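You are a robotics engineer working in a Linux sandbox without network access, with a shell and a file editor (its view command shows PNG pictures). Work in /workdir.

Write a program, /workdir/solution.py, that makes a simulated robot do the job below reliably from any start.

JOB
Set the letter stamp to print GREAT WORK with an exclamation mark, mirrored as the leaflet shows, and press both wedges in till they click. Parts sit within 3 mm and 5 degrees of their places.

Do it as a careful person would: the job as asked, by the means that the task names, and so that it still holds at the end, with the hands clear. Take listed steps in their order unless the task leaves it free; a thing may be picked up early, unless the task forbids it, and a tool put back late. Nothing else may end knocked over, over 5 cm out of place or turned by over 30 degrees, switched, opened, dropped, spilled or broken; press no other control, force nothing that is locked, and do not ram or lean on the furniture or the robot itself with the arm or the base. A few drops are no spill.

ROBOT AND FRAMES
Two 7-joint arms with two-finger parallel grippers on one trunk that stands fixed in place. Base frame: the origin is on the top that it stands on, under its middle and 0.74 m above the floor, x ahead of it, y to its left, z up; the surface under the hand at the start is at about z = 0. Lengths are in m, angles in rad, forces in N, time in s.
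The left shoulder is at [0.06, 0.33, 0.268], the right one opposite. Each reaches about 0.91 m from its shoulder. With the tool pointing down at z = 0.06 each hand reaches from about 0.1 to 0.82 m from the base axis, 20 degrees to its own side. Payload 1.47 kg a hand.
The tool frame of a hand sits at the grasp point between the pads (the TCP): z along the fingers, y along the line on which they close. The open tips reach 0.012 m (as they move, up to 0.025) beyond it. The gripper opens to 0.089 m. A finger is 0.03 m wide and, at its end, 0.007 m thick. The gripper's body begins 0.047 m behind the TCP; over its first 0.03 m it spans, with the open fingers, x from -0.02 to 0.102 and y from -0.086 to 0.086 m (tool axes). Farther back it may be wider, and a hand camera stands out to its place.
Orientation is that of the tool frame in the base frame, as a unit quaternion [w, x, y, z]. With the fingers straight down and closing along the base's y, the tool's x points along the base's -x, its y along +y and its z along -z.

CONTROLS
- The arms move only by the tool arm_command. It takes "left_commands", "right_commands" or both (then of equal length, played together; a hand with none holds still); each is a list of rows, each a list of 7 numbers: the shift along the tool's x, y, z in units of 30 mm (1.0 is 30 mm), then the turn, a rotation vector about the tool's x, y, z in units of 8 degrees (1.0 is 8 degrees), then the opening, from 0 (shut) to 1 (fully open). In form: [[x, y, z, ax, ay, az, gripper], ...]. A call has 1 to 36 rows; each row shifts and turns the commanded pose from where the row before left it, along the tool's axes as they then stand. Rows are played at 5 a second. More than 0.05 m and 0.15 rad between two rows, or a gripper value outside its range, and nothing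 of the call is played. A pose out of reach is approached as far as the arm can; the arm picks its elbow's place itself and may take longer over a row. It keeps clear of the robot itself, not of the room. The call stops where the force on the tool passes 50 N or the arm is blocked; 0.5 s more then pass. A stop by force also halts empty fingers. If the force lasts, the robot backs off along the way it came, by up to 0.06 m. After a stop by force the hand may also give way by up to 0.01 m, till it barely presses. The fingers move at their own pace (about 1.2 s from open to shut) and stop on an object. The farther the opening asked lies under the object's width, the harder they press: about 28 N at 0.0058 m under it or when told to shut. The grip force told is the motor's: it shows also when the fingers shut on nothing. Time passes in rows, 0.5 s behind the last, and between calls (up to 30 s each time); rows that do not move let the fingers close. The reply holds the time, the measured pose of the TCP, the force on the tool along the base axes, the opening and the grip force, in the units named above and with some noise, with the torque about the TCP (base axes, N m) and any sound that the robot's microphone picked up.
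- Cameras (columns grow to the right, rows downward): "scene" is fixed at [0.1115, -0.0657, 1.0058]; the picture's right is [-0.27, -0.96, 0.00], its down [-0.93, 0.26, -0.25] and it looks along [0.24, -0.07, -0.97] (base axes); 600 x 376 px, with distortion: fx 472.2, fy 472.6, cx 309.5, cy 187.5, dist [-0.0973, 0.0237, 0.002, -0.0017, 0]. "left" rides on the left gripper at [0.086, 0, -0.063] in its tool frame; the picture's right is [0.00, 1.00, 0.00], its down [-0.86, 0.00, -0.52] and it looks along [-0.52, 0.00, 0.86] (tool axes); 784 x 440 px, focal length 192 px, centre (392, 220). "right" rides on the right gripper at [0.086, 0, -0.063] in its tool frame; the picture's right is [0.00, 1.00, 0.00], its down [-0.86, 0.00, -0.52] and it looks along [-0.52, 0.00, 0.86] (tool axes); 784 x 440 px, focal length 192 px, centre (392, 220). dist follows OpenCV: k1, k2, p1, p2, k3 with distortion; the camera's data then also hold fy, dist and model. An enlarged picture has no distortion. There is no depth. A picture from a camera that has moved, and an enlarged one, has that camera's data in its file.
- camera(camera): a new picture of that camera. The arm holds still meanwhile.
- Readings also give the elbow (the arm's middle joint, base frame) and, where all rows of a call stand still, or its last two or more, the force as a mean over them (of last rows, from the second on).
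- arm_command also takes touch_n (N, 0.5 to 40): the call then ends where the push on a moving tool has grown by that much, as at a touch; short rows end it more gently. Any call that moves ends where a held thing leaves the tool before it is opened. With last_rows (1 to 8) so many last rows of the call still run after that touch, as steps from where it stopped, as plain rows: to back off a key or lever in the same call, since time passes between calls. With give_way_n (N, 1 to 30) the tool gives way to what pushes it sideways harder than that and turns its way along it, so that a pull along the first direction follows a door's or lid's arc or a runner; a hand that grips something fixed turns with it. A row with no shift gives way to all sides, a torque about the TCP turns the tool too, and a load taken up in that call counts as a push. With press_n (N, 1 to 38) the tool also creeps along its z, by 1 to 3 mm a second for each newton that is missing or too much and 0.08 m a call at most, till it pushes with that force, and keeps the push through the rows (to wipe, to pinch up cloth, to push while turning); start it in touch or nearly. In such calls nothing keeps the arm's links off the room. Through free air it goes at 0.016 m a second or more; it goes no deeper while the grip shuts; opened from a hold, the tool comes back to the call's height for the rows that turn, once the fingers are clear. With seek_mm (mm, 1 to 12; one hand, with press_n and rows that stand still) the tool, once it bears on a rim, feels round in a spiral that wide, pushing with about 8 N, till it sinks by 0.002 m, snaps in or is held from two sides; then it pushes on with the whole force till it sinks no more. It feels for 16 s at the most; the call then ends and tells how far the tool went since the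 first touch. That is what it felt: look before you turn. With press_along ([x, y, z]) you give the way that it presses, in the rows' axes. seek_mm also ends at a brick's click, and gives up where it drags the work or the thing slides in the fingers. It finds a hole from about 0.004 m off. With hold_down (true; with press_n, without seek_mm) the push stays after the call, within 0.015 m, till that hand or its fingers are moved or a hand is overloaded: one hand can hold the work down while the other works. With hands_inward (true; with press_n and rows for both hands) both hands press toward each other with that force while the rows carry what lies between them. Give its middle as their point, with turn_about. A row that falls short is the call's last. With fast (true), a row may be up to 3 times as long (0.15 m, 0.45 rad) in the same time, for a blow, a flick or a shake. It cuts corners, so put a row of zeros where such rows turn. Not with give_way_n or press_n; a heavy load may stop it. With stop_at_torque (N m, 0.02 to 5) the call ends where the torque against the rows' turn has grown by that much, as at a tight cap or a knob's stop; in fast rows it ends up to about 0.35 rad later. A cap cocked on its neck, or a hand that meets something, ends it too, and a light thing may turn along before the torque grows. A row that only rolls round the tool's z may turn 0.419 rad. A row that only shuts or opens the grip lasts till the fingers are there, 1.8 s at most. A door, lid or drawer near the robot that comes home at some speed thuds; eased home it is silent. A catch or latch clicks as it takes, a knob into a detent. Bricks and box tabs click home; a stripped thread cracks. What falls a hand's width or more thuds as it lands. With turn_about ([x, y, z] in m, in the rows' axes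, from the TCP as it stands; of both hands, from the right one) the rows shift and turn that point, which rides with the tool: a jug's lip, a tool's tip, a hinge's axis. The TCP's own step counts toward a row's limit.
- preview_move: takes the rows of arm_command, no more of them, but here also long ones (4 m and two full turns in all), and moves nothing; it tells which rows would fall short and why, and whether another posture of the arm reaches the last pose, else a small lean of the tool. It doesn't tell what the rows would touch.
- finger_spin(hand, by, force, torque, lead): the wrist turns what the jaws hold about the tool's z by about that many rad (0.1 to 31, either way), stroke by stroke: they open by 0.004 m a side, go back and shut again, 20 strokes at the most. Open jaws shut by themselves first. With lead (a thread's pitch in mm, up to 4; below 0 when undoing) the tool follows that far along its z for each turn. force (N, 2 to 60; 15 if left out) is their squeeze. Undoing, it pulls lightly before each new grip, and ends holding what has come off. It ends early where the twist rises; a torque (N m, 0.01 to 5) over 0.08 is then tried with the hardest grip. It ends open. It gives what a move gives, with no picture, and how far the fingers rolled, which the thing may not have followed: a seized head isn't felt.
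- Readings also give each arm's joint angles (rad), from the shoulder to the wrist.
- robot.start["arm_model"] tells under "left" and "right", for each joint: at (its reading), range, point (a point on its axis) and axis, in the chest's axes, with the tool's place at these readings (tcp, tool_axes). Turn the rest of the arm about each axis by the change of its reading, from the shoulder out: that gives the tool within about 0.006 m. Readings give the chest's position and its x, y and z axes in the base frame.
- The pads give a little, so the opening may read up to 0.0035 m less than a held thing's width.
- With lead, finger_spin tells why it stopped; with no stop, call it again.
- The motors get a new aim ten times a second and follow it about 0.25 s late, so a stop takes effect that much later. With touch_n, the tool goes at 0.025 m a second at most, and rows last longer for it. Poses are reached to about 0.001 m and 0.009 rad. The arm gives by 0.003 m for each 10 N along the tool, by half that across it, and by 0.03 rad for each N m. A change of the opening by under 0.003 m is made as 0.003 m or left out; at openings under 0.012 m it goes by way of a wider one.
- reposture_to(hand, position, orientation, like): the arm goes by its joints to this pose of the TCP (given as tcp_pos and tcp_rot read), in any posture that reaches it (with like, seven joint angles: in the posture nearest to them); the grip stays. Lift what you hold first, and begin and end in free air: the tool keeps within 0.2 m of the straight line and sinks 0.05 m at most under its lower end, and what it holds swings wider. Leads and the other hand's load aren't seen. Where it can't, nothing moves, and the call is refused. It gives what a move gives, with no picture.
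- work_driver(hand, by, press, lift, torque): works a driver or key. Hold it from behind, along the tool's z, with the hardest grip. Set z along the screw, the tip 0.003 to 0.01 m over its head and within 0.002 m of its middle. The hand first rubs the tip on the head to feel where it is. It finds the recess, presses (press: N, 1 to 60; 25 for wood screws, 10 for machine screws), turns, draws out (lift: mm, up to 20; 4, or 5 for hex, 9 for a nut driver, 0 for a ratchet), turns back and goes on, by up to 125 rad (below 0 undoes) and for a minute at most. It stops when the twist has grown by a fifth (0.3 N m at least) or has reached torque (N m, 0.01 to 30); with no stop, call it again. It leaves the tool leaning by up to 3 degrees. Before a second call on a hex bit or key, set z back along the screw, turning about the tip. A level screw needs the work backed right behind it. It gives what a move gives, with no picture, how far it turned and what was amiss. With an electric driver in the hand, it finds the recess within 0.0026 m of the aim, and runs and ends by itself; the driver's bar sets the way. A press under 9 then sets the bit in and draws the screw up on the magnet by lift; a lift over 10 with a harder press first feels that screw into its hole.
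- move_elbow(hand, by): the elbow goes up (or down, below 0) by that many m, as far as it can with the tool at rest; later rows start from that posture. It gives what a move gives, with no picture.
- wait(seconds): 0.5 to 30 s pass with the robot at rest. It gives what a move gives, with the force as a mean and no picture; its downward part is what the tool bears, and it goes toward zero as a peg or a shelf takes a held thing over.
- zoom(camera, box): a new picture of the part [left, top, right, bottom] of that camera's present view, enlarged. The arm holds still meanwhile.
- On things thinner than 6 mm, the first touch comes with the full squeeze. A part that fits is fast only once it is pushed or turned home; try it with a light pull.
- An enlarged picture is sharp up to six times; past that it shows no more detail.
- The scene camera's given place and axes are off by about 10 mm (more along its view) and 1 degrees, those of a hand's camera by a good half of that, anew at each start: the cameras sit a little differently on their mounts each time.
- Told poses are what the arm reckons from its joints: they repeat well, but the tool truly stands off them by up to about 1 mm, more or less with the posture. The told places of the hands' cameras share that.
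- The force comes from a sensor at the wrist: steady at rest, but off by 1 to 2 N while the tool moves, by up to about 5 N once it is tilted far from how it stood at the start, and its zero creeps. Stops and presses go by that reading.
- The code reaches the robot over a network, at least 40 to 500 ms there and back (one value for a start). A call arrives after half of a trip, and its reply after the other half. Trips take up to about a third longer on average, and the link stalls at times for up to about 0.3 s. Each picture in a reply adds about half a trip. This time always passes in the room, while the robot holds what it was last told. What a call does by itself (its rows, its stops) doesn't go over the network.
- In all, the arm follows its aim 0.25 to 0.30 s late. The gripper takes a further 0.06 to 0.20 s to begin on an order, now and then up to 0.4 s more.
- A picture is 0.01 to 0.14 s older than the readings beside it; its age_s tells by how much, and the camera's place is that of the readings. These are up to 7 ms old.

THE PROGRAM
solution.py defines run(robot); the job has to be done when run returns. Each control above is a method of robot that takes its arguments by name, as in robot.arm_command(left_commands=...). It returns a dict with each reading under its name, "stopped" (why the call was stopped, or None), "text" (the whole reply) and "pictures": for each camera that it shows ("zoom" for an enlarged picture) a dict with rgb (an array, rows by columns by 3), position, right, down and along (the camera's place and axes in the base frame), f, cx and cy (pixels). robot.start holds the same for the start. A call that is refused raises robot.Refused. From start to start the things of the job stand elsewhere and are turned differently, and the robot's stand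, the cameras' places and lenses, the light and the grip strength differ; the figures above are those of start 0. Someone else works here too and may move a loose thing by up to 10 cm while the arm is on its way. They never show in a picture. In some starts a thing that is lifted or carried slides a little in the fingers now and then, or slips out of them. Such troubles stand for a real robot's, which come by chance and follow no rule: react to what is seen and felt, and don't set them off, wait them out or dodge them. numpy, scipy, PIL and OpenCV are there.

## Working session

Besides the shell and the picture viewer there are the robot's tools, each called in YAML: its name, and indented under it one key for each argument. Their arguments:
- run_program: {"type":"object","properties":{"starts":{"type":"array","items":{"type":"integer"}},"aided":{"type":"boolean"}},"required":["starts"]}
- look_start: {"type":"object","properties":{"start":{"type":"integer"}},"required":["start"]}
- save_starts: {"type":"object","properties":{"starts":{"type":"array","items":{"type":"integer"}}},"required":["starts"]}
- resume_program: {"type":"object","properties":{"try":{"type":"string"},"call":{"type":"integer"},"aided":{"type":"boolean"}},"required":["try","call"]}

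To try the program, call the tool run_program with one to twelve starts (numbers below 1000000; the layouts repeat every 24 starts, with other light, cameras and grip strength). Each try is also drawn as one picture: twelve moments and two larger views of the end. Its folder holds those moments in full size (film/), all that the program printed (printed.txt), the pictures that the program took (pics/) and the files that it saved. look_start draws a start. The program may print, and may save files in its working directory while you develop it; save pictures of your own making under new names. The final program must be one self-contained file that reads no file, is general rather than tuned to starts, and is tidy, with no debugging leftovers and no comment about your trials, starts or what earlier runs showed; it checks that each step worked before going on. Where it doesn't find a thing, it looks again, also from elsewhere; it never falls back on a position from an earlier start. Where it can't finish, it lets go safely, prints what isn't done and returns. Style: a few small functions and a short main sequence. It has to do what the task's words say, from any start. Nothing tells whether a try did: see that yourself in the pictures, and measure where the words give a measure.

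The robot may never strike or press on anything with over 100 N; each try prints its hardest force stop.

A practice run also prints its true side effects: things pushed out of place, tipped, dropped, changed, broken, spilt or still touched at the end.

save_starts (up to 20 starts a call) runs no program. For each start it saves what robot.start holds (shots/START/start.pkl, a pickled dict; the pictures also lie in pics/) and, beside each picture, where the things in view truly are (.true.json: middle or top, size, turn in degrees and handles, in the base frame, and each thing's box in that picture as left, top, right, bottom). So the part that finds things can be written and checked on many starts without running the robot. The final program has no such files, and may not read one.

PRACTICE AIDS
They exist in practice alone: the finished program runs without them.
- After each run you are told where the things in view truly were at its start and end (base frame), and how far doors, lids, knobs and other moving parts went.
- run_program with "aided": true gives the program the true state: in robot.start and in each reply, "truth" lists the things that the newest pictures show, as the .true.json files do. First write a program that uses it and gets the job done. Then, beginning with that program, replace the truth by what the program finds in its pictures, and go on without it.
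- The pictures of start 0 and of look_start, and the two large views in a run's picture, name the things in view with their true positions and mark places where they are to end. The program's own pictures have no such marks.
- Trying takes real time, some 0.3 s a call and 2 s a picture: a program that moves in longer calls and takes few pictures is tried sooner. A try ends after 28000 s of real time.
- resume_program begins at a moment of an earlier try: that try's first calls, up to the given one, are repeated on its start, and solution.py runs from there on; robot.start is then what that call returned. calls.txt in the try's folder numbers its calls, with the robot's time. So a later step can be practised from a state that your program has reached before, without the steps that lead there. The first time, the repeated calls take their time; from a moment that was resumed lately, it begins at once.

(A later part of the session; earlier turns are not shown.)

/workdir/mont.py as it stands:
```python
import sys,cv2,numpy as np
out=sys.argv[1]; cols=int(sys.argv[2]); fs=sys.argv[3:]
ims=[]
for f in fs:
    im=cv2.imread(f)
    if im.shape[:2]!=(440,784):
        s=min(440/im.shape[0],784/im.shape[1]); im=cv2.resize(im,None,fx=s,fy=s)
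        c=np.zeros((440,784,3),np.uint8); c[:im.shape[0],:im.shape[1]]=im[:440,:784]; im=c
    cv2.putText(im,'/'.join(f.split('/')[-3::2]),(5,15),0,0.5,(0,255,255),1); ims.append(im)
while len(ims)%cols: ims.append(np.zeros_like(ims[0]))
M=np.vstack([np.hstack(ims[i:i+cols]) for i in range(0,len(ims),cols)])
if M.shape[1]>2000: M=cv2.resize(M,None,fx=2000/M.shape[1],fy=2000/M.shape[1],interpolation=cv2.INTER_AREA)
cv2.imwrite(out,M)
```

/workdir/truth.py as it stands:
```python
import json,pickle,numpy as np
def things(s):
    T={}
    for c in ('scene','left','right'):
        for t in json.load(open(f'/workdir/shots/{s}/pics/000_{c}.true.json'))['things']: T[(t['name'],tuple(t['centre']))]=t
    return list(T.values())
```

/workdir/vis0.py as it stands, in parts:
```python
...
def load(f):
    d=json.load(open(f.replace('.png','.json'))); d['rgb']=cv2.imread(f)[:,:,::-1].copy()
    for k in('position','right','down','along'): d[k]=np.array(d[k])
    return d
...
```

```bash
cd /workdir; cat solution.py; ls runs; ls runs/006_start0/pics | head -80; ls shots/0 shots/0/pics
```

```text
import numpy as np, cv2, pickle
from scipy.spatial.transform import Rotation as Rot

def rotq(q): return Rot.from_quat([q[1],q[2],q[3],q[0]])
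DOWN = Rot.from_matrix(np.diag([-1.,1,-1]))
def down(yaw=0, pitch=0):
    return Rot.from_euler('z',yaw,degrees=True)*Rot.from_euler('y',-pitch,degrees=True)*DOWN

class Arm:
    def __init__(s, robot, hand):
        s.r=robot; s.h=hand; s.upd(robot.start); s.g=1.0
    def upd(s,d):
        s.d=d; s.p=np.array(d[s.h+'_tcp_pos']); s.R=rotq(d[s.h+'_tcp_rot'])
    def rows(s,p,R,g,step=0.045,ang=0.14):
        p=np.array(p,float); rv=(s.R.inv()*R).as_rotvec()
        n=int(max(1,np.ceil(np.linalg.norm(p-s.p)/step),np.ceil(np.linalg.norm(rv)/ang)))
        rows=[]
        for i in range(n):
            Ri=s.R*Rot.from_rotvec(rv*i/n)
            rows.append(list(Ri.inv().apply((p-s.p)/n)/0.03)+list(np.degrees(rv/n)/8)+[g])
        return rows
    def go(s,p,R=None,g=None,step=0.045,extra=0,**k):
        if R is None: R=s.R
        if g is not None: s.g=g
        rows=s.rows(p,R,s.g,step)+[[0]*6+[s.g]]*extra
        for i in range(0,len(rows),36):
            d=s.r.arm_command(**{s.h+'_commands':rows[i:i+36]},**k); s.upd(d)
        print(s.h,'go',np.round(p,4),'->',s.p,'err',np.round(np.degrees((s.R.inv()*R).magnitude()),2),d['stopped'],d[s.h+'_contact_force'],d[s.h+'_width'],d[s.h+'_joint angles'],'t',d['t'])
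        return d

CAM=np.array([0.086,0,-0.063]); ALONG=np.array([-0.5173,0,0.8558])
def campose(target, dist, yaw, pitch):
    R=down(yaw,pitch)
    c=np.array(target)-dist*R.apply(ALONG)
    return c-R.apply(CAM), R
def proj(pic,P):
    v=np.array(P)-pic['position']; z=v@pic['along']
    return np.array([pic['cx']+pic['f']*(v@pic['right'])/z, pic['cy']+pic['f']*(v@pic['down'])/z])
def zoomat(robot,hand,P,k):
    pic=robot.camera(camera=hand)['pictures'][hand]
    u,v=proj(pic,P); w,h=392/k,220/k; u=np.clip(u,w,784-w); v=np.clip(v,h,440-h)
    return robot.zoom(camera=hand,box=[int(u-w),int(v-h),int(u+w),int(v+h)])['pictures']['zoom']
import numpy as np
from scipy.spatial.transform import Rotation as Rot
def skew(a): return np.array([[0,-a[2],a[1]],[a[2],0,-a[0]],[-a[1],a[0],0]])
class Chain:
    def __init__(s, start, hand):
        m=start['arm_model'][hand]; o=np.array(start['chest position'])
        s.q0=np.array(m['at']); s.lo,s.hi=np.array(m['range']).T
        s.pt=np.array(m['point'])+o; s.ax=np.array(m['axis']); s.ax/=np.linalg.norm(s.ax,axis=1)[:,None]
        s.tcp=np.array(m['tcp'])+o; s.R0=Rot.from_matrix(np.array(m['tool_axes']).T).as_matrix()
        s.K=np.array([skew(a) for a in s.ax]); s.K2=s.K@s.K
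    def fk(s,q):
        q=np.atleast_2d(q); n=len(q); R=np.tile(np.eye(3),(n,1,1)); t=np.zeros((n,3)); P=[];A=[]
        for i in range(7):
            P.append(R@s.pt[i]+t); A.append(R@s.ax[i]); d=(q[:,i]-s.q0[i])[:,None,None]
            R=R@(np.eye(3)+np.sin(d)*s.K[i]+(1-np.cos(d))*s.K2[i]); t=P[-1]-R@s.pt[i]
        return R@s.tcp+t, R@s.R0, np.stack(P,1), np.stack(A,1)
    def ik(s,p,R,q,it=60,margin=0.05):
        q=np.atleast_2d(q).copy()
        for _ in range(it):
            x,M,P,A=s.fk(q)
            e=np.concatenate([p-x,0.3*Rot.from_matrix(R@M.transpose(0,2,1)).as_rotvec()],1)
            J=np.concatenate([np.cross(A,x[:,None]-P),0.3*A],2).transpose(0,2,1)
            dq=(J.transpose(0,2,1)@np.linalg.solve(J@J.transpose(0,2,1)+1e-4*np.eye(6),e[...,None]))[...,0]
            q=np.clip(q+dq/np.maximum(1,np.abs(dq).max(1,keepdims=True)/0.4),s.lo+margin,s.hi-margin)
        return q,np.linalg.norm(e,axis=1)<5e-4

np.set_printoptions(precision=2,suppress=True,linewidth=200)
def rep(A,C,p,R,seed):
    q,ok=C.ik(np.array(p),R.as_matrix(),np.array(seed,float))
    x=R.as_quat()
    d=A.r.reposture_to(hand=A.h,position=list(p),orientation=[x[3],x[0],x[1],x[2]],like=q[0].tolist()); A.upd(d)
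    print(d['text'][:0],d[A.h+'_joint angles'],q)
def run(robot):
    L=Arm(robot,'left'); R=Arm(robot,'right'); C=Chain(robot.start,'right'); CL=Chain(robot.start,'left')
    rep(L,CL,[0.06,0.63,0.35],down(-90),[-1.5,-0.5,0,2.2,0,1.4,0])
    rep(R,C,[0.25,-0.05,0.3],down(180),[1,0,0,2.4,0,0.8,1.0])
    robot.camera(camera='right'); robot.camera(camera='scene')
    R.go([0.22,-0.0,0.15],down(180,20)); robot.zoom(camera='right',box=[130,50,654,344])
    R.go([0.25,-0.1,0.15],down(180,0)); R.go([0.15,-0.13,0.15],down(140,0));R.go([0.05,-0.13,0.15],down(90,20)); robot.camera(camera='right')
    R.go([0.2,-0.1,0.15],down(180,0)); R.go([0.25,0,0.15],down(180,0),g=0.4,extra=5)
    for yaw in(180,90):
      R.go(R.p,down(yaw))
      for z in (0.04,0.15,0.3):
        for y in(-0.06,0,0.06):
            rows=[list(R.R.inv().apply(v)/0.03)+[0,0,0,0.4] for v in([0,y,z-0.15],[-0.3,0,0])]
            print(yaw,z,y,robot.preview_move(right_commands=rows)['text'])
    R.go([0.3,-0.1,0.33],down(180))
    rep(R,C,[0.06,-0.63,0.35],down(90),[-1.5,-0.5,0,2.2,0,1.4,0])
    robot.camera(camera='right'); robot.camera(camera='scene')
    rep(L,CL,[0.35,0.1,0.33],down(-180),[0.6,-0.5,0,2.2,0,1.4,0])
    L.go([0.38,-0.1,0.3],down(-180,-31)); robot.camera(camera='left')
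    L.go([0.3,-0.3,0.2],down(-180,0));
    for p in([0.2,-0.3,0.04],[0.15,-0.22,0.04],[0.05,-0.18,0.04],[0.24,-0.36,0.04]):
        print(p,robot.preview_move(left_commands=[list(L.R.inv().apply(np.array(p)-L.p)/0.03)+[0,0,0,0.4]])['text'])
002_start0
003_start0
004_start0
005_start0
006_start0
007_start0
008_start0
000_left.json
000_left.png
000_right.json
000_right.png
000_scene.json
000_scene.png
005_zoom.json
005_zoom.png
007_zoom.json
007_zoom.png
010_zoom.json
010_zoom.png
013_zoom.json
013_zoom.png
015_zoom.json
015_zoom.png
018_zoom.json
018_zoom.png
020_zoom.json
020_zoom.png
025_zoom.json
025_zoom.png
027_zoom.json
027_zoom.png
032_zoom.json
032_zoom.png
035_zoom.json
035_zoom.png
040_zoom.json
040_zoom.png
042_zoom.json
042_zoom.png
047_zoom.json
047_zoom.png
049_zoom.json
049_zoom.png
055_zoom.json
055_zoom.png
057_zoom.json
057_zoom.png
062_zoom.json
062_zoom.png
064_zoom.json
064_zoom.png
070_zoom.json
070_zoom.png
072_zoom.json
072_zoom.png
077_zoom.json
077_zoom.png
079_zoom.json
079_zoom.png
085_zoom.json
085_zoom.png
087_zoom.json
087_zoom.png
092_zoom.json
092_zoom.png
094_zoom.json
094_zoom.png
099_zoom.json
099_zoom.png
102_zoom.json
102_zoom.png
shots/0:
pics
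start.pkl

shots/0/pics:
000_left.json
000_left.png
000_left.true.json
000_right.json
000_right.png
000_right.true.json
000_scene.json
000_scene.png
000_scene.true.json
```

View /workdir/start0/pics/000_scene.png

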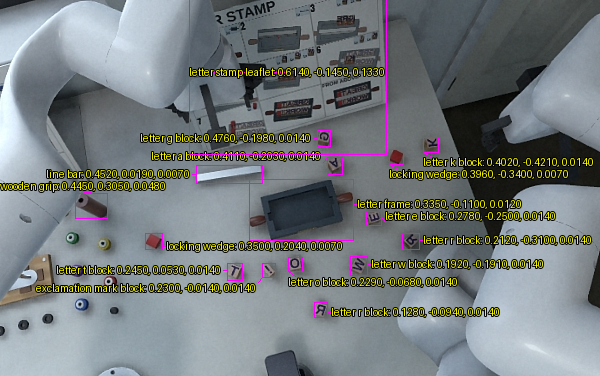

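View /workdir/runs/008_start0/pics/045_left.png

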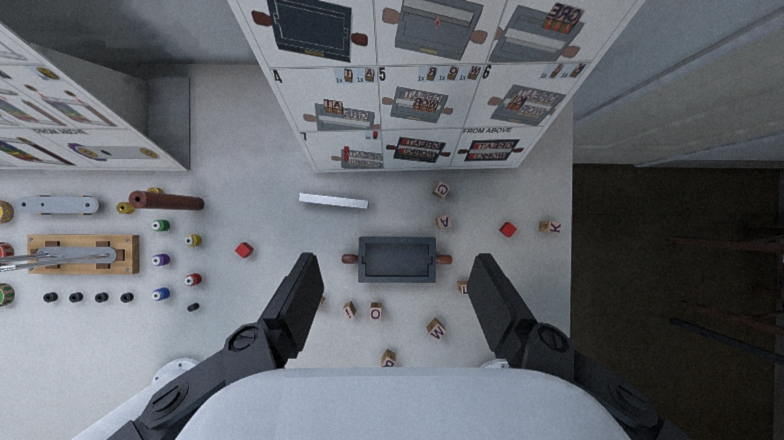

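```bash
cd /workdir; python3 mont.py v/m1.png 2 runs/006_start0/pics/{005,010,015,025,032,102}_zoom.png; python3 - <<'E'
from truth import *
for s in range(12):
    print(s)
    for t in sorted(things(s),key=lambda t:t['name']):
        if s in (0,3): print('   ',{k:v for k,v in t.items() if k not in('box',)})
E
```

```text
0
    {'name': 'exclamation mark block', 'centre': [0.23, -0.014, 0.014], 'size': [0.015, 0.024, 0.028], 'yaw': -63.0, 'tilt': 0, 'foot_top_z': [0.0, 0.028]}
    {'name': 'letter a block', 'centre': [0.411, -0.203, 0.014], 'size': [0.024, 0.024, 0.028], 'yaw': 104.0, 'tilt': 0, 'foot_top_z': [0.0, 0.028]}
    {'name': 'letter e block', 'centre': [0.278, -0.25, 0.014], 'size': [0.019, 0.024, 0.028], 'yaw': -177.0, 'tilt': 0, 'foot_top_z': [0.0, 0.028]}
    {'name': 'letter frame', 'centre': [0.335, -0.11, 0.012], 'size': [0.221, 0.09, 0.024], 'yaw': -90.0, 'tilt': 0, 'foot_top_z': [0.0, 0.024]}
    {'name': 'letter g block', 'centre': [0.476, -0.198, 0.014], 'size': [0.024, 0.024, 0.028], 'yaw': -30.0, 'tilt': 0, 'foot_top_z': [0.0, 0.028]}
    {'name': 'letter k block', 'centre': [0.402, -0.421, 0.014], 'size': [0.022, 0.024, 0.028], 'yaw': 172.0, 'tilt': 0, 'foot_top_z': [0.0, 0.028]}
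    {'name': 'letter o block', 'centre': [0.229, -0.068, 0.014], 'size': [0.023, 0.024, 0.028], 'yaw': -94.0, 'tilt': 0, 'foot_top_z': [0.0, 0.028]}
    {'name': 'letter r block', 'centre': [0.128, -0.094, 0.014], 'size': [0.021, 0.024, 0.028], 'yaw': -123.0, 'tilt': 0, 'foot_top_z': [0.0, 0.028]}
    {'name': 'letter r block', 'centre': [0.212, -0.31, 0.014], 'size': [0.021, 0.024, 0.028], 'yaw': 27.0, 'tilt': 0, 'foot_top_z': [0.0, 0.028]}
    {'name': 'letter stamp leaflet', 'centre': [0.614, -0.145, 0.133], 'size': [0.42, 0.193, 0.265], 'yaw': -88.0, 'tilt': 0, 'foot_top_z': [0.0, 0.265]}
    {'name': 'letter t block', 'centre': [0.245, 0.053, 0.014], 'size': [0.021, 0.024, 0.028], 'yaw': -126.0, 'tilt': 0, 'foot_top_z': [0.0, 0.028]}
    {'name': 'letter w block', 'centre': [0.192, -0.191, 0.014], 'size': [0.028, 0.024, 0.028], 'yaw': -43.0, 'tilt': 0, 'foot_top_z': [0.0, 0.028]}
    {'name': 'line bar', 'centre': [0.452, 0.019, 0.007], 'size': [0.139, 0.016, 0.014], 'yaw': 84.0, 'tilt': 0, 'foot_top_z': [0.0, 0.014]}
    {'name': 'locking wedge', 'centre': [0.35, 0.204, 0.007], 'size': [0.014, 0.024, 0.024], 'yaw': 139.0, 'tilt': 90, 'foot_top_z': [0.0, 0.014]}
    {'name': 'locking wedge', 'centre': [0.396, -0.34, 0.007], 'size': [0.014, 0.024, 0.024], 'yaw': -130.0, 'tilt': 90, 'foot_top_z': [0.0, 0.014]}
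    {'name': 'wooden grip', 'centre': [0.445, 0.305, 0.048], 'size': [0.03, 0.03, 0.096], 'yaw': -90.0, 'tilt': 0, 'foot_top_z': [0.0, 0.096]}
1
2
3
    {'name': 'exclamation mark block', 'centre': [0.199, -0.142, 0.014], 'size': [0.015, 0.024, 0.028], 'yaw': 36.0, 'tilt': 0, 'foot_top_z': [0.0, 0.028]}
    {'name': 'letter a block', 'centre': [0.387, -0.033, 0.014], 'size': [0.024, 0.024, 0.028], 'yaw': -67.0, 'tilt': 0, 'foot_top_z': [0.0, 0.028]}
    {'name': 'letter e block', 'centre': [0.167, -0.2, 0.014], 'size': [0.019, 0.024, 0.028], 'yaw': -122.0, 'tilt': 0, 'foot_top_z': [0.0, 0.028]}
    {'name': 'letter frame', 'centre': [0.285, -0.06, 0.012], 'size': [0.221, 0.09, 0.024], 'yaw': -90.0, 'tilt': 0, 'foot_top_z': [0.0, 0.024]}
    {'name': 'letter g block', 'centre': [0.41, 0.074, 0.014], 'size': [0.024, 0.024, 0.028], 'yaw': 63.0, 'tilt': 0, 'foot_top_z': [0.0, 0.028]}
    {'name': 'letter k block', 'centre': [0.24, -0.28, 0.014], 'size': [0.022, 0.024, 0.028], 'yaw': -35.0, 'tilt': 0, 'foot_top_z': [0.0, 0.028]}
    {'name': 'letter o block', 'centre': [0.366, -0.182, 0.014], 'size': [0.023, 0.024, 0.028], 'yaw': -56.0, 'tilt': 0, 'foot_top_z': [0.0, 0.028]}
    {'name': 'letter r block', 'centre': [0.097, 0.081, 0.014], 'size': [0.021, 0.024, 0.028], 'yaw': -28.0, 'tilt': 0, 'foot_top_z': [0.0, 0.028]}
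    {'name': 'letter r block', 'centre': [0.171, -0.093, 0.014], 'size': [0.021, 0.024, 0.028], 'yaw': 73.0, 'tilt': 0, 'foot_top_z': [0.0, 0.028]}
    {'name': 'letter stamp leaflet', 'centre': [0.57, -0.052, 0.133], 'size': [0.42, 0.193, 0.265], 'yaw': -91.0, 'tilt': 0, 'foot_top_z': [0.0, 0.265]}
    {'name': 'letter t block', 'centre': [0.254, 0.221, 0.014], 'size': [0.021, 0.024, 0.028], 'yaw': 22.0, 'tilt': 0, 'foot_top_z': [0.0, 0.028]}
    {'name': 'letter w block', 'centre': [0.309, -0.259, 0.014], 'size': [0.028, 0.024, 0.028], 'yaw': 121.0, 'tilt': 0, 'foot_top_z': [0.0, 0.028]}
    {'name': 'line bar', 'centre': [0.361, 0.147, 0.007], 'size': [0.139, 0.016, 0.014], 'yaw': 173.0, 'tilt': 0, 'foot_top_z': [0.0, 0.014]}
    {'name': 'locking wedge', 'centre': [0.168, 0.03, 0.007], 'size': [0.014, 0.024, 0.024], 'yaw': -150.0, 'tilt': 90, 'foot_top_z': [0.0, 0.014]}
    {'name': 'locking wedge', 'centre': [0.273, -0.395, 0.007], 'size': [0.014, 0.024, 0.024], 'yaw': 39.0, 'tilt': 90, 'foot_top_z': [0.0, 0.014]}
4
5
6
7
8
9
10
11
```

View /workdir/v/m1.png

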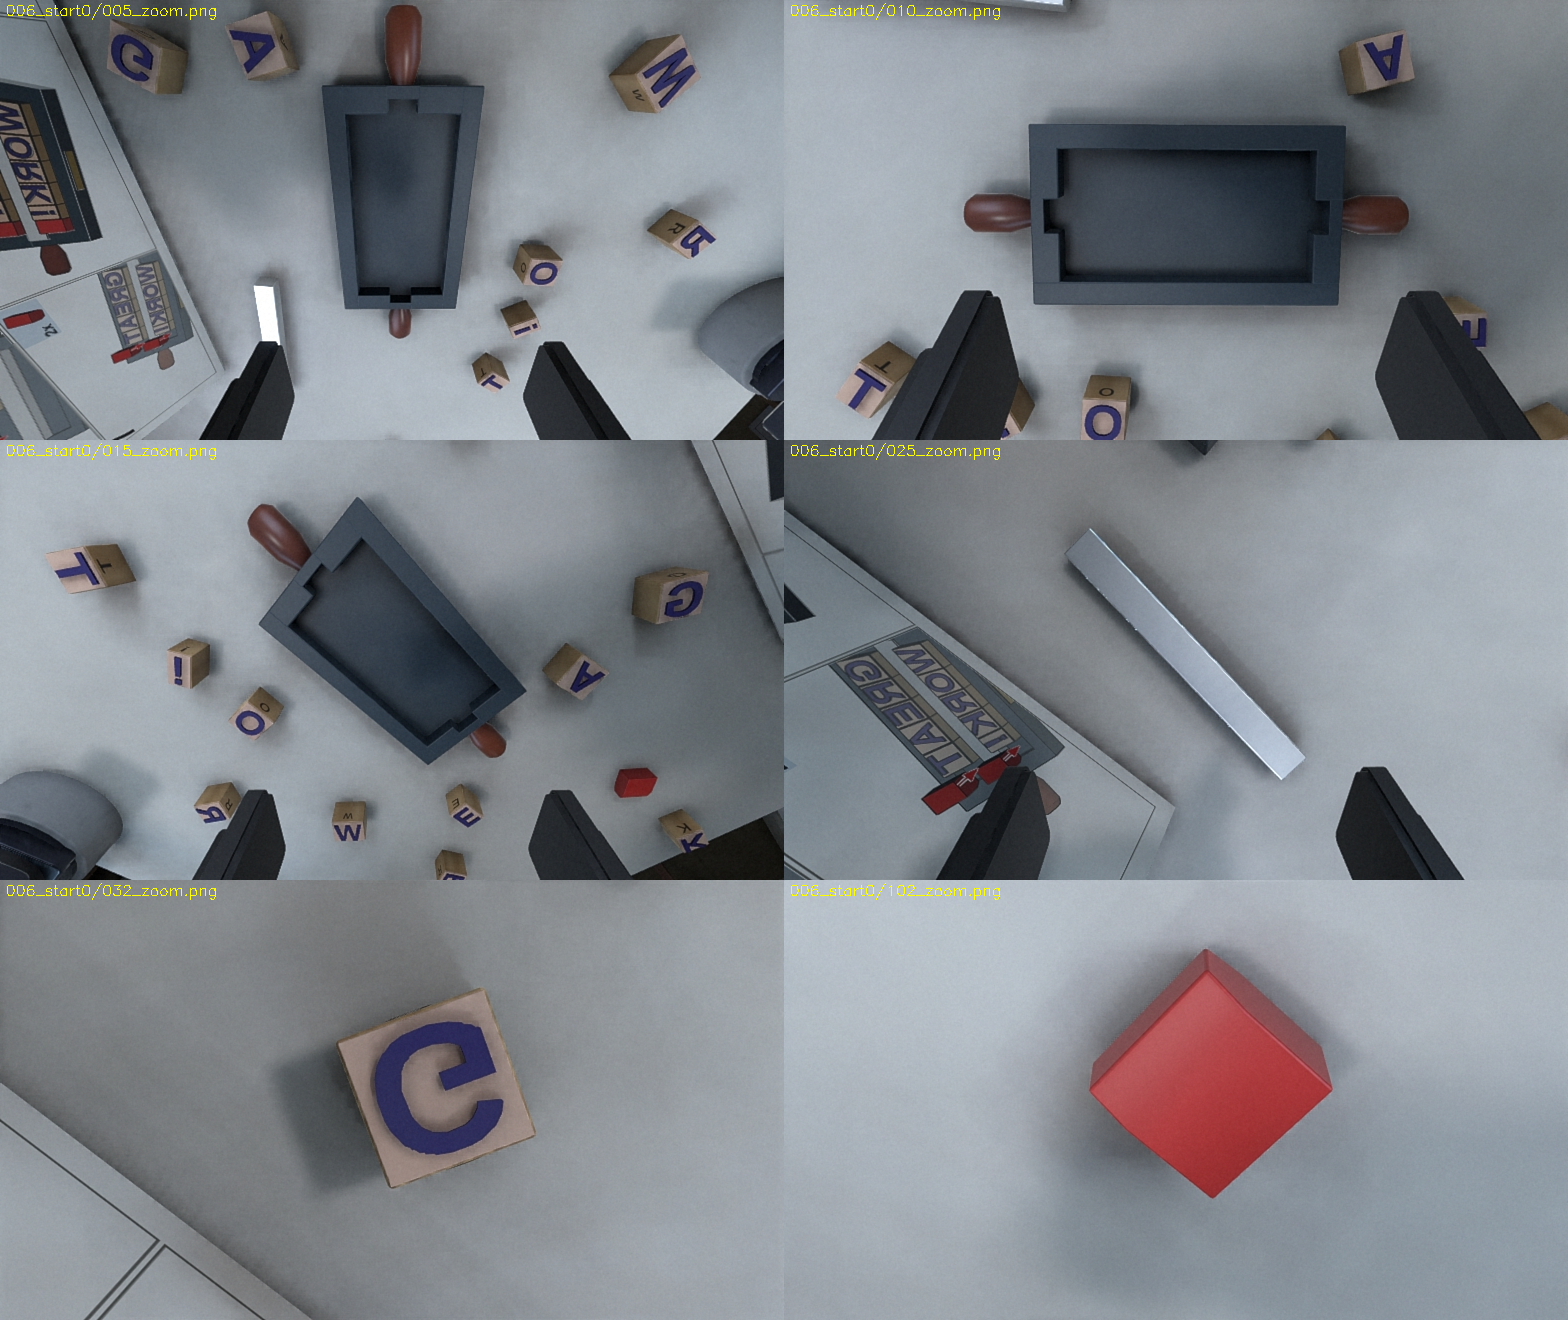

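```bash
cd /workdir; python3 - <<'E'
from truth import *
import pickle
np.set_printoptions(precision=3,suppress=True,linewidth=200)
for s in range(12):
    T=things(s); f=[t for t in T if t['name']=='letter frame'][0]['centre']
    P=[t for t in T if 'block' in t['name'] or 'wedge' in t['name'] or 'line bar' in t['name']]
    r=sorted(round(np.hypot(t['centre'][0]-.06,t['centre'][1]+.33),2) for t in P)
    print(s,f[:2],round(np.hypot(f[0]-.06,f[1]+.33),3),round(np.hypot(f[0]-.06,f[1]-.33),3),len(P),[float(x) for x in r])
st=pickle.load(open('shots/0/start.pkl','rb'))
print([k for k in st])
m=st['arm_model']['right']
for k in m: print(k,np.array(m[k]))
O={}
for s in range(12):
    T=things(s); f=[t for t in T if t['name']=='letter frame'][0]['centre']
    for t in T:
        if not any(w in t['name'] for w in('block','wedge','line bar','letter frame')): O.setdefault(t['name'],[]).append((s,np.round(np.array(t['centre'])-[f[0],f[1],0],3).tolist(),t['size']))
for k in O: print(k,O[k][:3])
E
cat runs/007_start0/printed.txt | cut -c1-220 | head -70
```

```text
0 [0.335, -0.11] 0.352 0.519 13 [0.15, 0.19, 0.23, 0.25, 0.31, 0.34, 0.35, 0.36, 0.37, 0.43, 0.44, 0.52, 0.61]
1 [0.285, -0.16] 0.282 0.539 13 [0.18, 0.21, 0.25, 0.26, 0.34, 0.34, 0.38, 0.39, 0.4, 0.41, 0.44, 0.44, 0.44]
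2 [0.335, -0.11] 0.352 0.519 13 [0.13, 0.18, 0.22, 0.22, 0.23, 0.23, 0.26, 0.28, 0.32, 0.45, 0.46, 0.5, 0.54]
3 [0.285, -0.06] 0.351 0.45 13 [0.17, 0.19, 0.22, 0.23, 0.26, 0.26, 0.34, 0.38, 0.41, 0.44, 0.53, 0.56, 0.58]
4 [0.335, -0.11] 0.352 0.519 13 [0.16, 0.21, 0.21, 0.3, 0.32, 0.32, 0.37, 0.46, 0.48, 0.49, 0.5, 0.52, 0.59]
left go [0.35 0.3  0.33] -> [0.35 0.3  0.33] err 0.25 None [-0.2, -0.2, -0.2] 0.0888 [0.75, -0.733, -0.438, 2.3, -0.286, 1.529, -3.058] t 2.4
rep err [ 0.3  0.1 -0.5] [-0.16  0.    0.  ]
far        aim [ 355. -130.   85.] err [-0.6 -0.1 -0.6] [ 0.16 -0.   -0.16] [0.246, -0.126, 0.356, 2.639, 0.08, 0.62, 2.11] dt 1.6 
zero       aim [ 355. -130.   85.] err [-0.4 -0.5 -0.3] [ 0.16 -0.   -0.16] [0.246, -0.126, 0.356, 2.639, 0.08, 0.62, 2.108] dt 1.0 
zero3      aim [ 355. -130.   85.] err [-0.4 -0.5 -0.4] [ 0.16 -0.   -0.16] [0.246, -0.126, 0.356, 2.639, 0.08, 0.621, 2.108] dt 1.5 
small      aim [ 355.69 -128.36   85.  ] err [-0.59  0.06 -0.2 ] [ 0.16 -0.   -0.16] [0.248, -0.12, 0.36, 2.634, 0.079, 0.621, 2.114] dt 1.0 
small      aim [ 352.39 -128.19   85.  ] err [-0.39 -0.21 -0.2 ] [ 0.16 -0.   -0.16] [0.251, -0.131, 0.361, 2.644, 0.084, 0.62, 2.114] dt 0.9 
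small      aim [ 353.93 -128.84   85.  ] err [-0.13 -0.46 -0.6 ] [ 0.16  0.16 -0.16] [0.248, -0.126, 0.358, 2.639, 0.08, 0.62, 2.112] dt 0.9 
small      aim [ 355.59 -129.94   85.  ] err [ 0.21  0.24 -0.4 ] [ 0.16 -0.   -0.16] [0.244, -0.12, 0.356, 2.635, 0.079, 0.62, 2.11] dt 1.0 
small      aim [ 353.53 -130.33   85.  ] err [-0.33  0.43 -0.7 ] [ 0.16 -0.   -0.16] [0.248, -0.129, 0.358, 2.644, 0.084, 0.62, 2.108] dt 0.9 
small      aim [ 356.2  -129.92   85.  ] err [-0.6   0.02 -0.6 ] [ 0.16  0.16 -0.16] [0.244, -0.12, 0.356, 2.635, 0.079, 0.62, 2.108] dt 0.9 
small      aim [ 353.44 -130.51   85.  ] err [-0.54  0.31 -0.6 ] [ 0.16 -0.   -0.16] [0.248, -0.129, 0.358, 2.644, 0.084, 0.618, 2.108] dt 1.0 
small      aim [ 354.45 -127.41   85.  ] err [-0.65 -0.09 -1.  ] [ 0.16 -0.   -0.16] [0.248, -0.122, 0.361, 2.637, 0.079, 0.62, 2.117] dt 0.9 
down2      aim [ 354.45 -127.41   83.  ] err [-0.45 -0.19 -0.1 ] [ 0.16  0.16 -0.16] [0.248, -0.117, 0.361, 2.637, 0.077, 0.614, 2.119] dt 0.9 
down2      aim [ 354.45 -127.41   81.  ] err [-0.35  0.01  0.1 ] [ 0.16 -0.   -0.16] [0.248, -0.11, 0.363, 2.639, 0.073, 0.607, 2.121] dt 0.9 
down2      aim [ 354.45 -127.41   79.  ] err [-0.45 -0.19 -0.1 ] [ 0.16 -0.   -0.16] [0.246, -0.105, 0.363, 2.641, 0.072, 0.599, 2.122] dt 1.0 
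down2      aim [ 354.45 -127.41   77.  ] err [-0.35  0.11 -0.1 ] [ 0.16 -0.   -0.16] [0.246, -0.098, 0.365, 2.641, 0.068, 0.592, 2.126] dt 1.0 
down2      aim [ 354.45 -127.41   75.  ] err [-0.75 -0.09 -0.3 ] [ 0.16  0.16 -0.16] [0.244, -0.093, 0.365, 2.642, 0.065, 0.585, 2.128] dt 0.9 
down2      aim [ 354.45 -127.41   73.  ] err [-0.75 -0.09 -0.3 ] [ 0.16 -0.   -0.16] [0.244, -0.086, 0.365, 2.644, 0.061, 0.576, 2.131] dt 1.0 
down2      aim [ 354.45 -127.41   71.  ] err [-0.35  0.01 -0.3 ] [ 0.16 -0.   -0.16] [0.243, -0.079, 0.365, 2.646, 0.058, 0.569, 2.133] dt 0.9 
down2      aim [ 354.45 -127.41   69.  ] err [-0.55  0.01 -0.4 ] [ 0.16 -0.   -0.16] [0.243, -0.072, 0.367, 2.648, 0.054, 0.56, 2.136] dt 0.9 
up         aim [ 355. -130.   85.] err [ 0.   0.  -0.4] [ 0.16 -0.   -0.16] [0.244, -0.124, 0.358, 2.639, 0.08, 0.618, 2.108] dt 1.0 
small      aim [ 349.58 -133.78   85.  ] err [-0.28 -0.12 -0.6 ] [ 0.16 -0.   -0.16] [0.248, -0.147, 0.356, 2.662, 0.093, 0.618, 2.1] dt 0.9 
down8      aim [ 349.58 -133.78   77.  ] err [-0.08 -0.02 -0.7 ] [ 0.16 -0.   -0.16] [0.244, -0.12, 0.36, 2.667, 0.082, 0.588, 2.108] dt 1.5 
down8t     aim [ 349.58 -133.78   69.  ] err [ 0.22 -0.02 -0.6 ] [ 0.16 -0.   -0.16] [0.241, -0.094, 0.363, 2.672, 0.068, 0.559, 2.117] dt 2.6 
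down8      aim [ 349.58 -133.78   61.  ] err [-0.28 -0.12  0.2 ] [ 0.16 -0.   -0.16] [0.237, -0.072, 0.365, 2.677, 0.056, 0.531, 2.128] dt 1.3 
up         aim [ 349.58 -133.78   85.  ] err [-0.98 -0.02 -0.1 ] [ 0.16 -0.   -0.16] [0.248, -0.152, 0.36, 2.663, 0.096, 0.62, 2.098] dt 0.9 
small      aim [ 354.16 -129.57   85.  ] err [-0.16  0.17 -0.4 ] [ 0.24  0.08 -0.16] [0.243, -0.126, 0.363, 2.639, 0.082, 0.621, 2.112] dt 0.9 
down8      aim [ 354.16 -129.57   77.  ] err [-0.46 -0.13 -0.3 ] [ 0.16 -0.   -0.16] [0.239, -0.101, 0.365, 2.646, 0.07, 0.592, 2.119] dt 1.6 
down8t     aim [ 354.16 -129.57   69.  ] err [-0.46 -0.13 -0.4 ] [ 0.16 -0.   -0.16] [0.237, -0.077, 0.368, 2.651, 0.058, 0.56, 2.129] dt 2.5 
down8      aim [ 354.16 -129.57   61.  ] err [-0.26  0.17 -0.7 ] [ 0.16 -0.   -0.16] [0.234, -0.049, 0.368, 2.655, 0.04, 0.531, 2.142] dt 1.3 
up         aim [ 354.16 -129.57   85.  ] err [-0.56 -0.13 -0.5 ] [ 0.16 -0.   -0.16] [0.241, -0.127, 0.365, 2.641, 0.084, 0.62, 2.11] dt 0.9 
small      aim [ 359.24 -132.22   85.  ] err [ 0.16 -0.28 -0.2 ] [ 0.16 -0.   -0.16] [0.232, -0.117, 0.356, 2.63, 0.075, 0.621, 2.1] dt 1.0 
down8      aim [ 359.24 -132.22   77.  ] err [-0.24 -0.08 -0.3 ] [ 0.16 -0.   -0.16] [0.229, -0.093, 0.36, 2.635, 0.063, 0.592, 2.108] dt 1.5 
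down8t     aim [ 359.24 -132.22   69.  ] err [ 0.06  0.02 -0.7 ] [ 0.24  0.08 -0.16] [0.227, -0.065, 0.361, 2.641, 0.049, 0.56, 2.119] dt 2.5 
down8      aim [ 359.24 -132.22   61.  ] err [-0.54 -0.28 -1.1 ] [ 0.16 -0.   -0.16] [0.223, -0.04, 0.363, 2.648, 0.035, 0.531, 2.131] dt 1.4 
up         aim [ 359.24 -132.22   85.  ] err [-0.14 -0.18 -0.4 ] [ 0.16 -0.   -0.16] [0.23, -0.119, 0.36, 2.632, 0.077, 0.62, 2.1] dt 0.9 
x.2        aim [ 359.44 -132.22   85.  ] err [-0.34 -0.08 -0.6 ] [ 0.16 -0.   -0.16] [0.23, -0.117, 0.36, 2.63, 0.075, 0.62, 2.1] dt 1.0 
x.2        aim [ 359.64 -132.22   85.  ] err [-0.54 -0.18 -0.6 ] [ 0.16 -0.   -0.16] [0.23, -0.117, 0.36, 2.632, 0.075, 0.62, 2.1] dt 0.9 
x.2        aim [ 359.84 -132.22   85.  ] err [-0.74 -0.18 -0.6 ] [ 0.16 -0.   -0.16] [0.23, -0.117, 0.36, 2.632, 0.075, 0.62, 2.1] dt 0.9 
x.2        aim [ 360.04 -132.22   85.  ] err [ 0.16 -0.48 -0.5 ] [ 0.16 -0.   -0.16] [0.229, -0.113, 0.358, 2.628, 0.073, 0.62, 2.1] dt 0.9 
x.2        aim [ 360.24 -132.22   85.  ] err [-0.14 -0.38 -0.5 ] [ 0.16 -0.   -0.16] [0.229, -0.113, 0.358, 2.628, 0.073, 0.62, 2.1] dt 1.0 
x.2        aim [ 360.44 -132.22   85.  ] err [-0.34 -0.38 -0.5 ] [ 0.16 -0.   -0.16] [0.229, -0.113, 0.358, 2.628, 0.073, 0.62, 2.1] dt 0.9 
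x.2        aim [ 360.64 -132.22   85.  ] err [-0.54 -0.38 -0.5 ] [ 0.16 -0.   -0.16] [0.229, -0.113, 0.358, 2.628, 0.073, 0.62, 2.1] dt 1.0 
x.2        aim [ 360.84 -132.22   85.  ] err [-0.74 -0.38 -0.5 ] [ 0.16 -0.   -0.16] [0.229, -0.113, 0.358, 2.628, 0.073, 0.62, 2.1] dt 0.9 
x.2        aim [ 361.04 -132.22   85.  ] err [ 0.26  0.22 -0.6 ] [ 0.16 -0.   -0.16] [0.229, -0.11, 0.358, 2.623, 0.072, 0.62, 2.101] dt 0.9 
x.2        aim [ 361.24 -132.22   85.  ] err [-0.04  0.12 -0.7 ] [ 0.16 -0.   -0.16] [0.229, -0.11, 0.358, 2.625, 0.072, 0.62, 2.101] dt 1.0 
yaw.2      aim [ 361.24 -132.22   85.  ] err [-0.04  0.22 -0.7 ] [0.16 0.   0.12] [0.229, -0.11, 0.358, 2.625, 0.072, 0.62, 2.093] dt 0.9 
yaw.2      aim [ 361.24 -132.22   85.  ] err [-0.04  0.22 -0.7 ] [ 0.16  0.   -0.08] [0.229, -0.11, 0.358, 2.625, 0.072, 0.62, 2.093] dt 0.9 
yaw.2      aim [ 361.24 -132.22   85.  ] err [-0.04  0.12 -0.7 ] [ 0.16  0.   -0.28] [0.229, -0.11, 0.358, 2.625, 0.072, 0.62, 2.093] dt 1.0 
yaw.2      aim [ 361.24 -132.22   85.  ] err [-0.04  0.12 -0.7 ] [0.16 0.   0.01] [0.229, -0.11, 0.358, 2.625, 0.072, 0.62, 2.084] dt 0.9 
yaw.2      aim [ 361.24 -132.22   85.  ] err [-0.04  0.12 -0.7 ] [ 0.16  0.   -0.19] [0.229, -0.11, 0.358, 2.625, 0.072, 0.62, 2.084] dt 0.9 
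yaw.2      aim [ 361.24 -132.22   85.  ] err [-0.04  0.22 -0.7 ] [0.16 0.   0.1 ] [0.23, -0.108, 0.356, 2.625, 0.072, 0.62, 2.075] dt 1.0 Traceback (most recent call last):
  File "<stdin>", line 5, in <module>
IndexError: list index out of range
```

View /workdir/runs/008_start0/film.png

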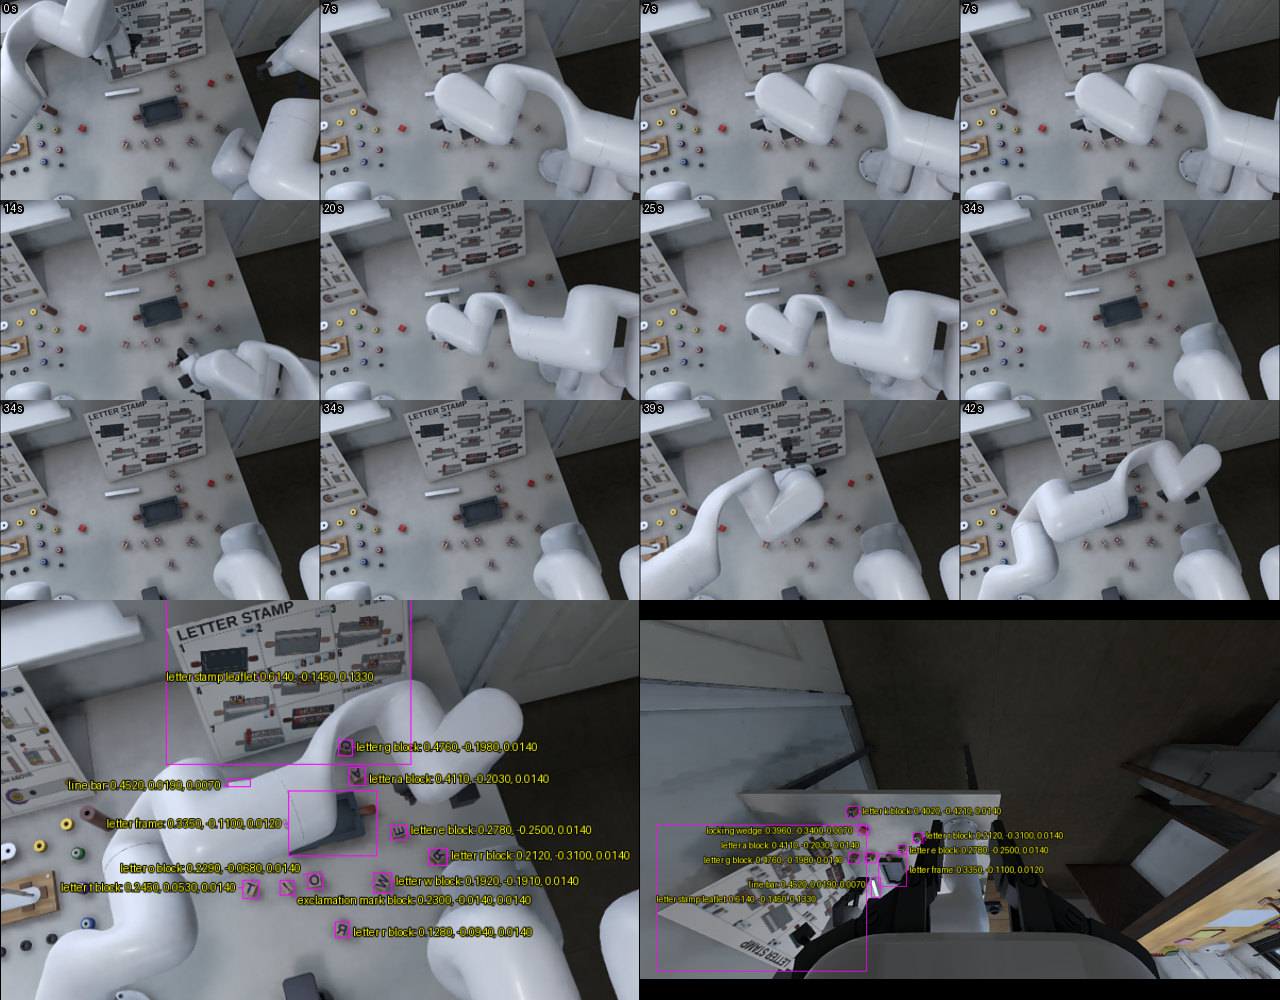

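```bash
cd /workdir; python3 - <<'E'
from truth import *
import pickle
np.set_printoptions(precision=3,suppress=True,linewidth=200)
F={}
for s in range(12):
    T=things(s); f=[t for t in T if t['name']=='letter frame']
    if not f: print(s,'no frame in list',[t['centre'] for t in T if 'leaflet' in t['name']]); continue
    f=F[s]=f[0]['centre']
    P=[t for t in T if 'block' in t['name'] or 'wedge' in t['name'] or 'line bar' in t['name']]
    r=sorted(round(np.hypot(t['centre'][0]-.06,t['centre'][1]+.33),2) for t in P)
    print(s,f[:2],round(np.hypot(f[0]-.06,f[1]+.33),3),round(np.hypot(f[0]-.06,f[1]-.33),3),len(P),[float(x) for x in r][:5])
st=pickle.load(open('shots/0/start.pkl','rb'))
m=st['arm_model']['right']
for k in m: print(k,np.array(m[k]).round(3).tolist())
O={}
for s in F:
    T=things(s); f=F[s]
    for t in T:
        if not any(w in t['name'] for w in('block','wedge','line bar','letter frame')): O.setdefault(t['name'],[]).append((s,np.round(np.array(t['centre'])-[f[0],f[1],0],3).tolist(),t['size']))
for k in O: print(k,O[k][:2])
for s in range(12):
    st=pickle.load(open(f'shots/{s}/start.pkl','rb')); print(s,st['chest position'],np.array(st['chest axes'])[0],st['left_tcp_pos'],st['right_tcp_pos'])
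E
cat runs/008_start0/printed.txt | cut -c1-250 | head -60
```

```text
0 [0.335, -0.11] 0.352 0.519 13 [0.15, 0.19, 0.23, 0.25, 0.31]
1 [0.285, -0.16] 0.282 0.539 13 [0.18, 0.21, 0.25, 0.26, 0.34]
2 [0.335, -0.11] 0.352 0.519 13 [0.13, 0.18, 0.22, 0.22, 0.23]
3 [0.285, -0.06] 0.351 0.45 13 [0.17, 0.19, 0.22, 0.23, 0.26]
4 [0.335, -0.11] 0.352 0.519 13 [0.16, 0.21, 0.21, 0.3, 0.32]
5 no frame in list []
6 [0.335, -0.21] 0.3 0.606 13 [0.13, 0.13, 0.2, 0.23, 0.26]
7 [0.285, -0.06] 0.351 0.45 13 [0.15, 0.15, 0.16, 0.2, 0.31]
8 [0.285, -0.06] 0.351 0.45 13 [0.12, 0.16, 0.24, 0.24, 0.25]
9 [0.335, -0.11] 0.352 0.519 13 [0.14, 0.21, 0.24, 0.24, 0.28]
10 [0.285, -0.06] 0.351 0.45 13 [0.15, 0.21, 0.22, 0.24, 0.26]
11 no frame in list [[0.599, -0.162, 0.133]]
at [-0.974, -0.767, 0.35, 2.463, 0.242, 1.42, 2.387]
range [[-3.054, 3.054], [-2.025, 2.059], [-3.054, 3.054], [-0.052, 3.159], [-3.054, 3.054], [-1.658, 3.107], [-3.054, 3.054]]
point [[0.06, -0.33, 0.0], [0.06, -0.33, 0.0], [-0.054, -0.162, 0.211], [-0.019, -0.181, 0.245], [0.248, -0.407, 0.268], [0.248, -0.407, 0.268], [0.303, -0.459, 0.171]]
axis [[0.0, 0.0, 1.0], [0.827, 0.562, 0.0], [-0.39, 0.574, 0.72], [0.638, 0.732, -0.238], [0.72, -0.677, -0.151], [0.685, 0.729, -0.001], [-0.002, 0.0, -1.0]]
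 [-1.473, -0.607, -0.07, 2.234, -0.038, 1.511, 0.045] [[-1.53 -0.6  -0.03  2.23 -0.02  1.51  0.02]]
 [0.965, -0.475, 0.007, 2.283, 0.003, 1.337, 0.967] [[ 0.99 -0.48 -0.01  2.29 -0.01  1.33  0.98]]
right go [ 0.22 -0.    0.15] -> [0.22 0.   0.15] err 0.47 None [-0.1, 0.2, 0.2] 0.0888 [0.997, -0.089, -0.035, 2.368, 0.314, 1.082, 0.789] t 9.0
right go [ 0.25 -0.1   0.15] -> [ 0.25 -0.1   0.15] err 0.41 None [0.0, 0.2, 0.4] 0.0888 [0.908, -0.499, -0.031, 2.747, -0.012, 0.887, 0.892] t 10.6
right go [ 0.15 -0.13  0.15] -> [ 0.15 -0.13  0.15] err 0.26 None [0.3, 0.0, -0.1] 0.0888 [0.902, -0.915, 0.255, 2.96, 0.23, 1.089, 1.649] t 12.3
right go [ 0.05 -0.13  0.15] -> [ 0.08 -0.13  0.15] err 16.63 None [0.2, 0.4, 0.2] 0.0888 [1.049, -1.464, 0.405, 3.159, 0.565, 1.264, 2.306] t 14.2
right go [ 0.2  -0.1   0.15] -> [ 0.2  -0.1   0.15] err 0.26 None [-0.2, 0.5, 0.1] 0.0888 [0.963, -0.628, 0.061, 2.827, 0.045, 0.941, 0.983] t 17.3
right go [0.25 0.   0.15] -> [ 0.25 -0.    0.15] err 0.34 None [0.1, 0.1, 0.2] 0.036 [0.935, -0.192, 0.108, 2.485, 0.033, 0.843, 1.023] t 19.6
right go [ 0.25 -0.    0.15] -> [ 0.25 -0.    0.15] err 0.56 None [0.0, 0.3, 0.0] 0.036 [0.935, -0.187, 0.115, 2.48, 0.019, 0.852, 1.038] t 20.5
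180 0.04 -0.06 right hand would fall short: row 2 (row 2: the arm would meet the robot's body; short by 0.106 m and 0.0 rad; no clear posture reaches the last pose from here)
180 0.04 0 right hand would fall short: row 2 (row 2: the arm would meet the robot's body; short by 0.119 m and 0.0 rad; no clear posture reaches the last pose from here)
180 0.04 0.06 right hand would fall short: row 2 (row 2: the arm would meet the robot's body; short by 0.106 m and 0.0 rad; no clear posture reaches the last pose from here)
180 0.15 -0.06 right hand would fall short: row 2 (row 2: the arm would meet the robot's body; short by 0.054 m and 0.0 rad; no clear posture reaches the last pose from here; it does with the tool turned by [0.192, -0.192, 0.0] rad about the base axe
180 0.15 0 right hand would fall short: row 2 (row 2: the arm would meet the robot's body; short by 0.091 m and 0.0 rad; no clear posture reaches the last pose from here)
180 0.15 0.06 right hand would fall short: row 2 (row 2: the arm would meet the robot's body; short by 0.054 m and 0.0 rad; no clear posture reaches the last pose from here; it does with the tool turned by [0.0, -0.524, 0.0] rad about the base axes)
180 0.3 -0.06 right hand would fall short: row 2 (row 2: the arm would meet the robot's body; short by 0.013 m and 0.0 rad; no clear posture reaches the last pose from here; it does with the tool turned by [0.192, 0.192, 0.0] rad about the base axes)
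180 0.3 0 right hand would fall short: row 2 (row 2: the arm would meet the robot's body; short by 0.051 m and 0.0 rad; no clear posture reaches the last pose from here)
180 0.3 0.06 right hand would fall short: row 2 (row 2: the arm would meet the robot's body; short by 0.016 m and 0.0 rad; no clear posture reaches the last pose from here; it does with the tool turned by [-0.192, 0.192, 0.0] rad about the base axes)
right go [ 0.25 -0.    0.15] -> [ 0.25 -0.    0.15] err 0.08 None [0.2, 0.3, 0.1] 0.036 [0.75, -0.199, 0.293, 2.484, 0.075, 0.85, 2.562] t 25.3
90 0.04 -0.06 right hand would fall short: row 2 (row 2: the arm would meet the robot's body; short by 0.104 m and 0.0 rad; no clear posture reaches the last pose from here)
90 0.04 0 right hand would fall short: row 2 (row 2: the arm would meet the robot's body; short by 0.151 m and 0.0 rad; no clear posture reaches the last pose from here)
90 0.04 0.06 right hand would fall short: row 2 (row 2: the arm would meet the robot's body; short by 0.106 m and 0.0 rad; no clear posture reaches the last pose from here)
90 0.15 -0.06 right hand would fall short: row 2 (row 2: the arm would meet the robot's body; short by 0.05 m and 0.0 rad; no clear posture reaches the last pose from here; it does with the tool turned by [0.0, -0.262, 0.0] rad about the base axes)
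90 0.15 0 right hand would fall short: row 2 (row 2: the arm would meet the robot's body; short by 0.113 m and 0.0 rad; no clear posture reaches the last pose from here)
90 0.15 0.06 right hand would fall short: row 2 (row 2: the arm would meet the robot's body; short by 0.055 m and 0.0 rad; no clear posture reaches the last pose from here; it does with the tool turned by [0.0, -0.524, 0.0] rad about the base axes)
90 0.3 -0.06 right hand would fall short: row 2 (row 2: the arm would meet the robot's body; short by 0.011 m and 0.0 rad; no clear posture reaches the last pose from here; it does with the tool turned by [-0.192, 0.192, 0.0] rad about the base axes)
90 0.3 0 right hand would fall short: row 2 (row 2: the arm would meet the robot's body; short by 0.074 m and 0.0 rad; no clear posture reaches the last pose from here)
90 0.3 0.06 right hand would fall short: row 2 (row 2: the arm would meet the robot's body; short by 0.016 m and 0.0 rad; no clear posture reaches the last pose from here; it does with the tool turned by [-0.192, 0.192, 0.0] rad about the base axes)
right go [ 0.3  -0.1   0.33] -> [ 0.3  -0.1   0.33] err 0.34 None [0.1, 0.2, 0.0] 0.036 [0.96, -0.503, -0.152, 2.213, -0.075, 1.426, 0.833] t 30.0
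 [-1.487, -0.599, -0.059, 2.227, -0.035, 1.517, 0.037] [[-1.53 -0.6  -0.03  2.23 -0.02  1.51  0.02]]
 [0.483, -0.374, 0.155, 2.114, 0.056, 1.4, 0.62] [[ 0.5  -0.37  0.14  2.11  0.05  1.4   0.62]]
left go [ 0.38 -0.1   0.3 ] -> [ 0.38 -0.1   0.3 ] err 0.27 None [-0.8, 0.6, -0.4] 0.0888 [0.513, 0.0, 0.585, 1.957, -0.571, 1.004, 1.372] t 39.3
left go [ 0.3 -0.3  0.2] -> [ 0.3 -0.3  0.2] err 0.4 None [0.2, 0.2, 0.2] 0.0888 [0.915, 0.881, 0.609, 0.927, -0.466, 1.449, 1.389] t 41.5
[0.2, -0.3, 0.04] left hand would fall short: row 1 (row 1: the arm would meet the other arm; short by 0.081 m and 0.0 rad; no clear posture reaches the last pose from here; it does with the tool turned by [-0.192, 0.192, 0.0] rad about the base axes
[0.15, -0.22, 0.04] left hand would fall short: row 1 (row 1: the arm would meet the other arm; short by 0.13 m and 0.0 rad; no clear posture reaches the last pose from here; it does with the tool turned by [-0.192, -0.192, 0.0] rad about the base ax
[0.05, -0.18, 0.04] left hand would fall short: row 1 (row 1: the arm would meet the other arm; short by 0.262 m and 0.0 rad; no clear posture reaches the last pose from here; it does with the tool turned by [-0.192, -0.192, 0.0] rad about the base a
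[0.24, -0.36, 0.04] left hand would fall short: row 1 (row 1: the arm would meet the other arm; short by 0.034 m and 0.0 rad; no clear posture reaches the last pose from here; it does with the tool turned by [-0.262, 0.0, 0.0] rad about the base axesTraceback (most recent call last):
  File "<stdin>", line 14, in <module>
numpy._core._exceptions._UFuncOutputCastingError: Cannot cast ufunc 'multiply' output from dtype('float64') to dtype('bool') with casting rule 'same_kind'
```

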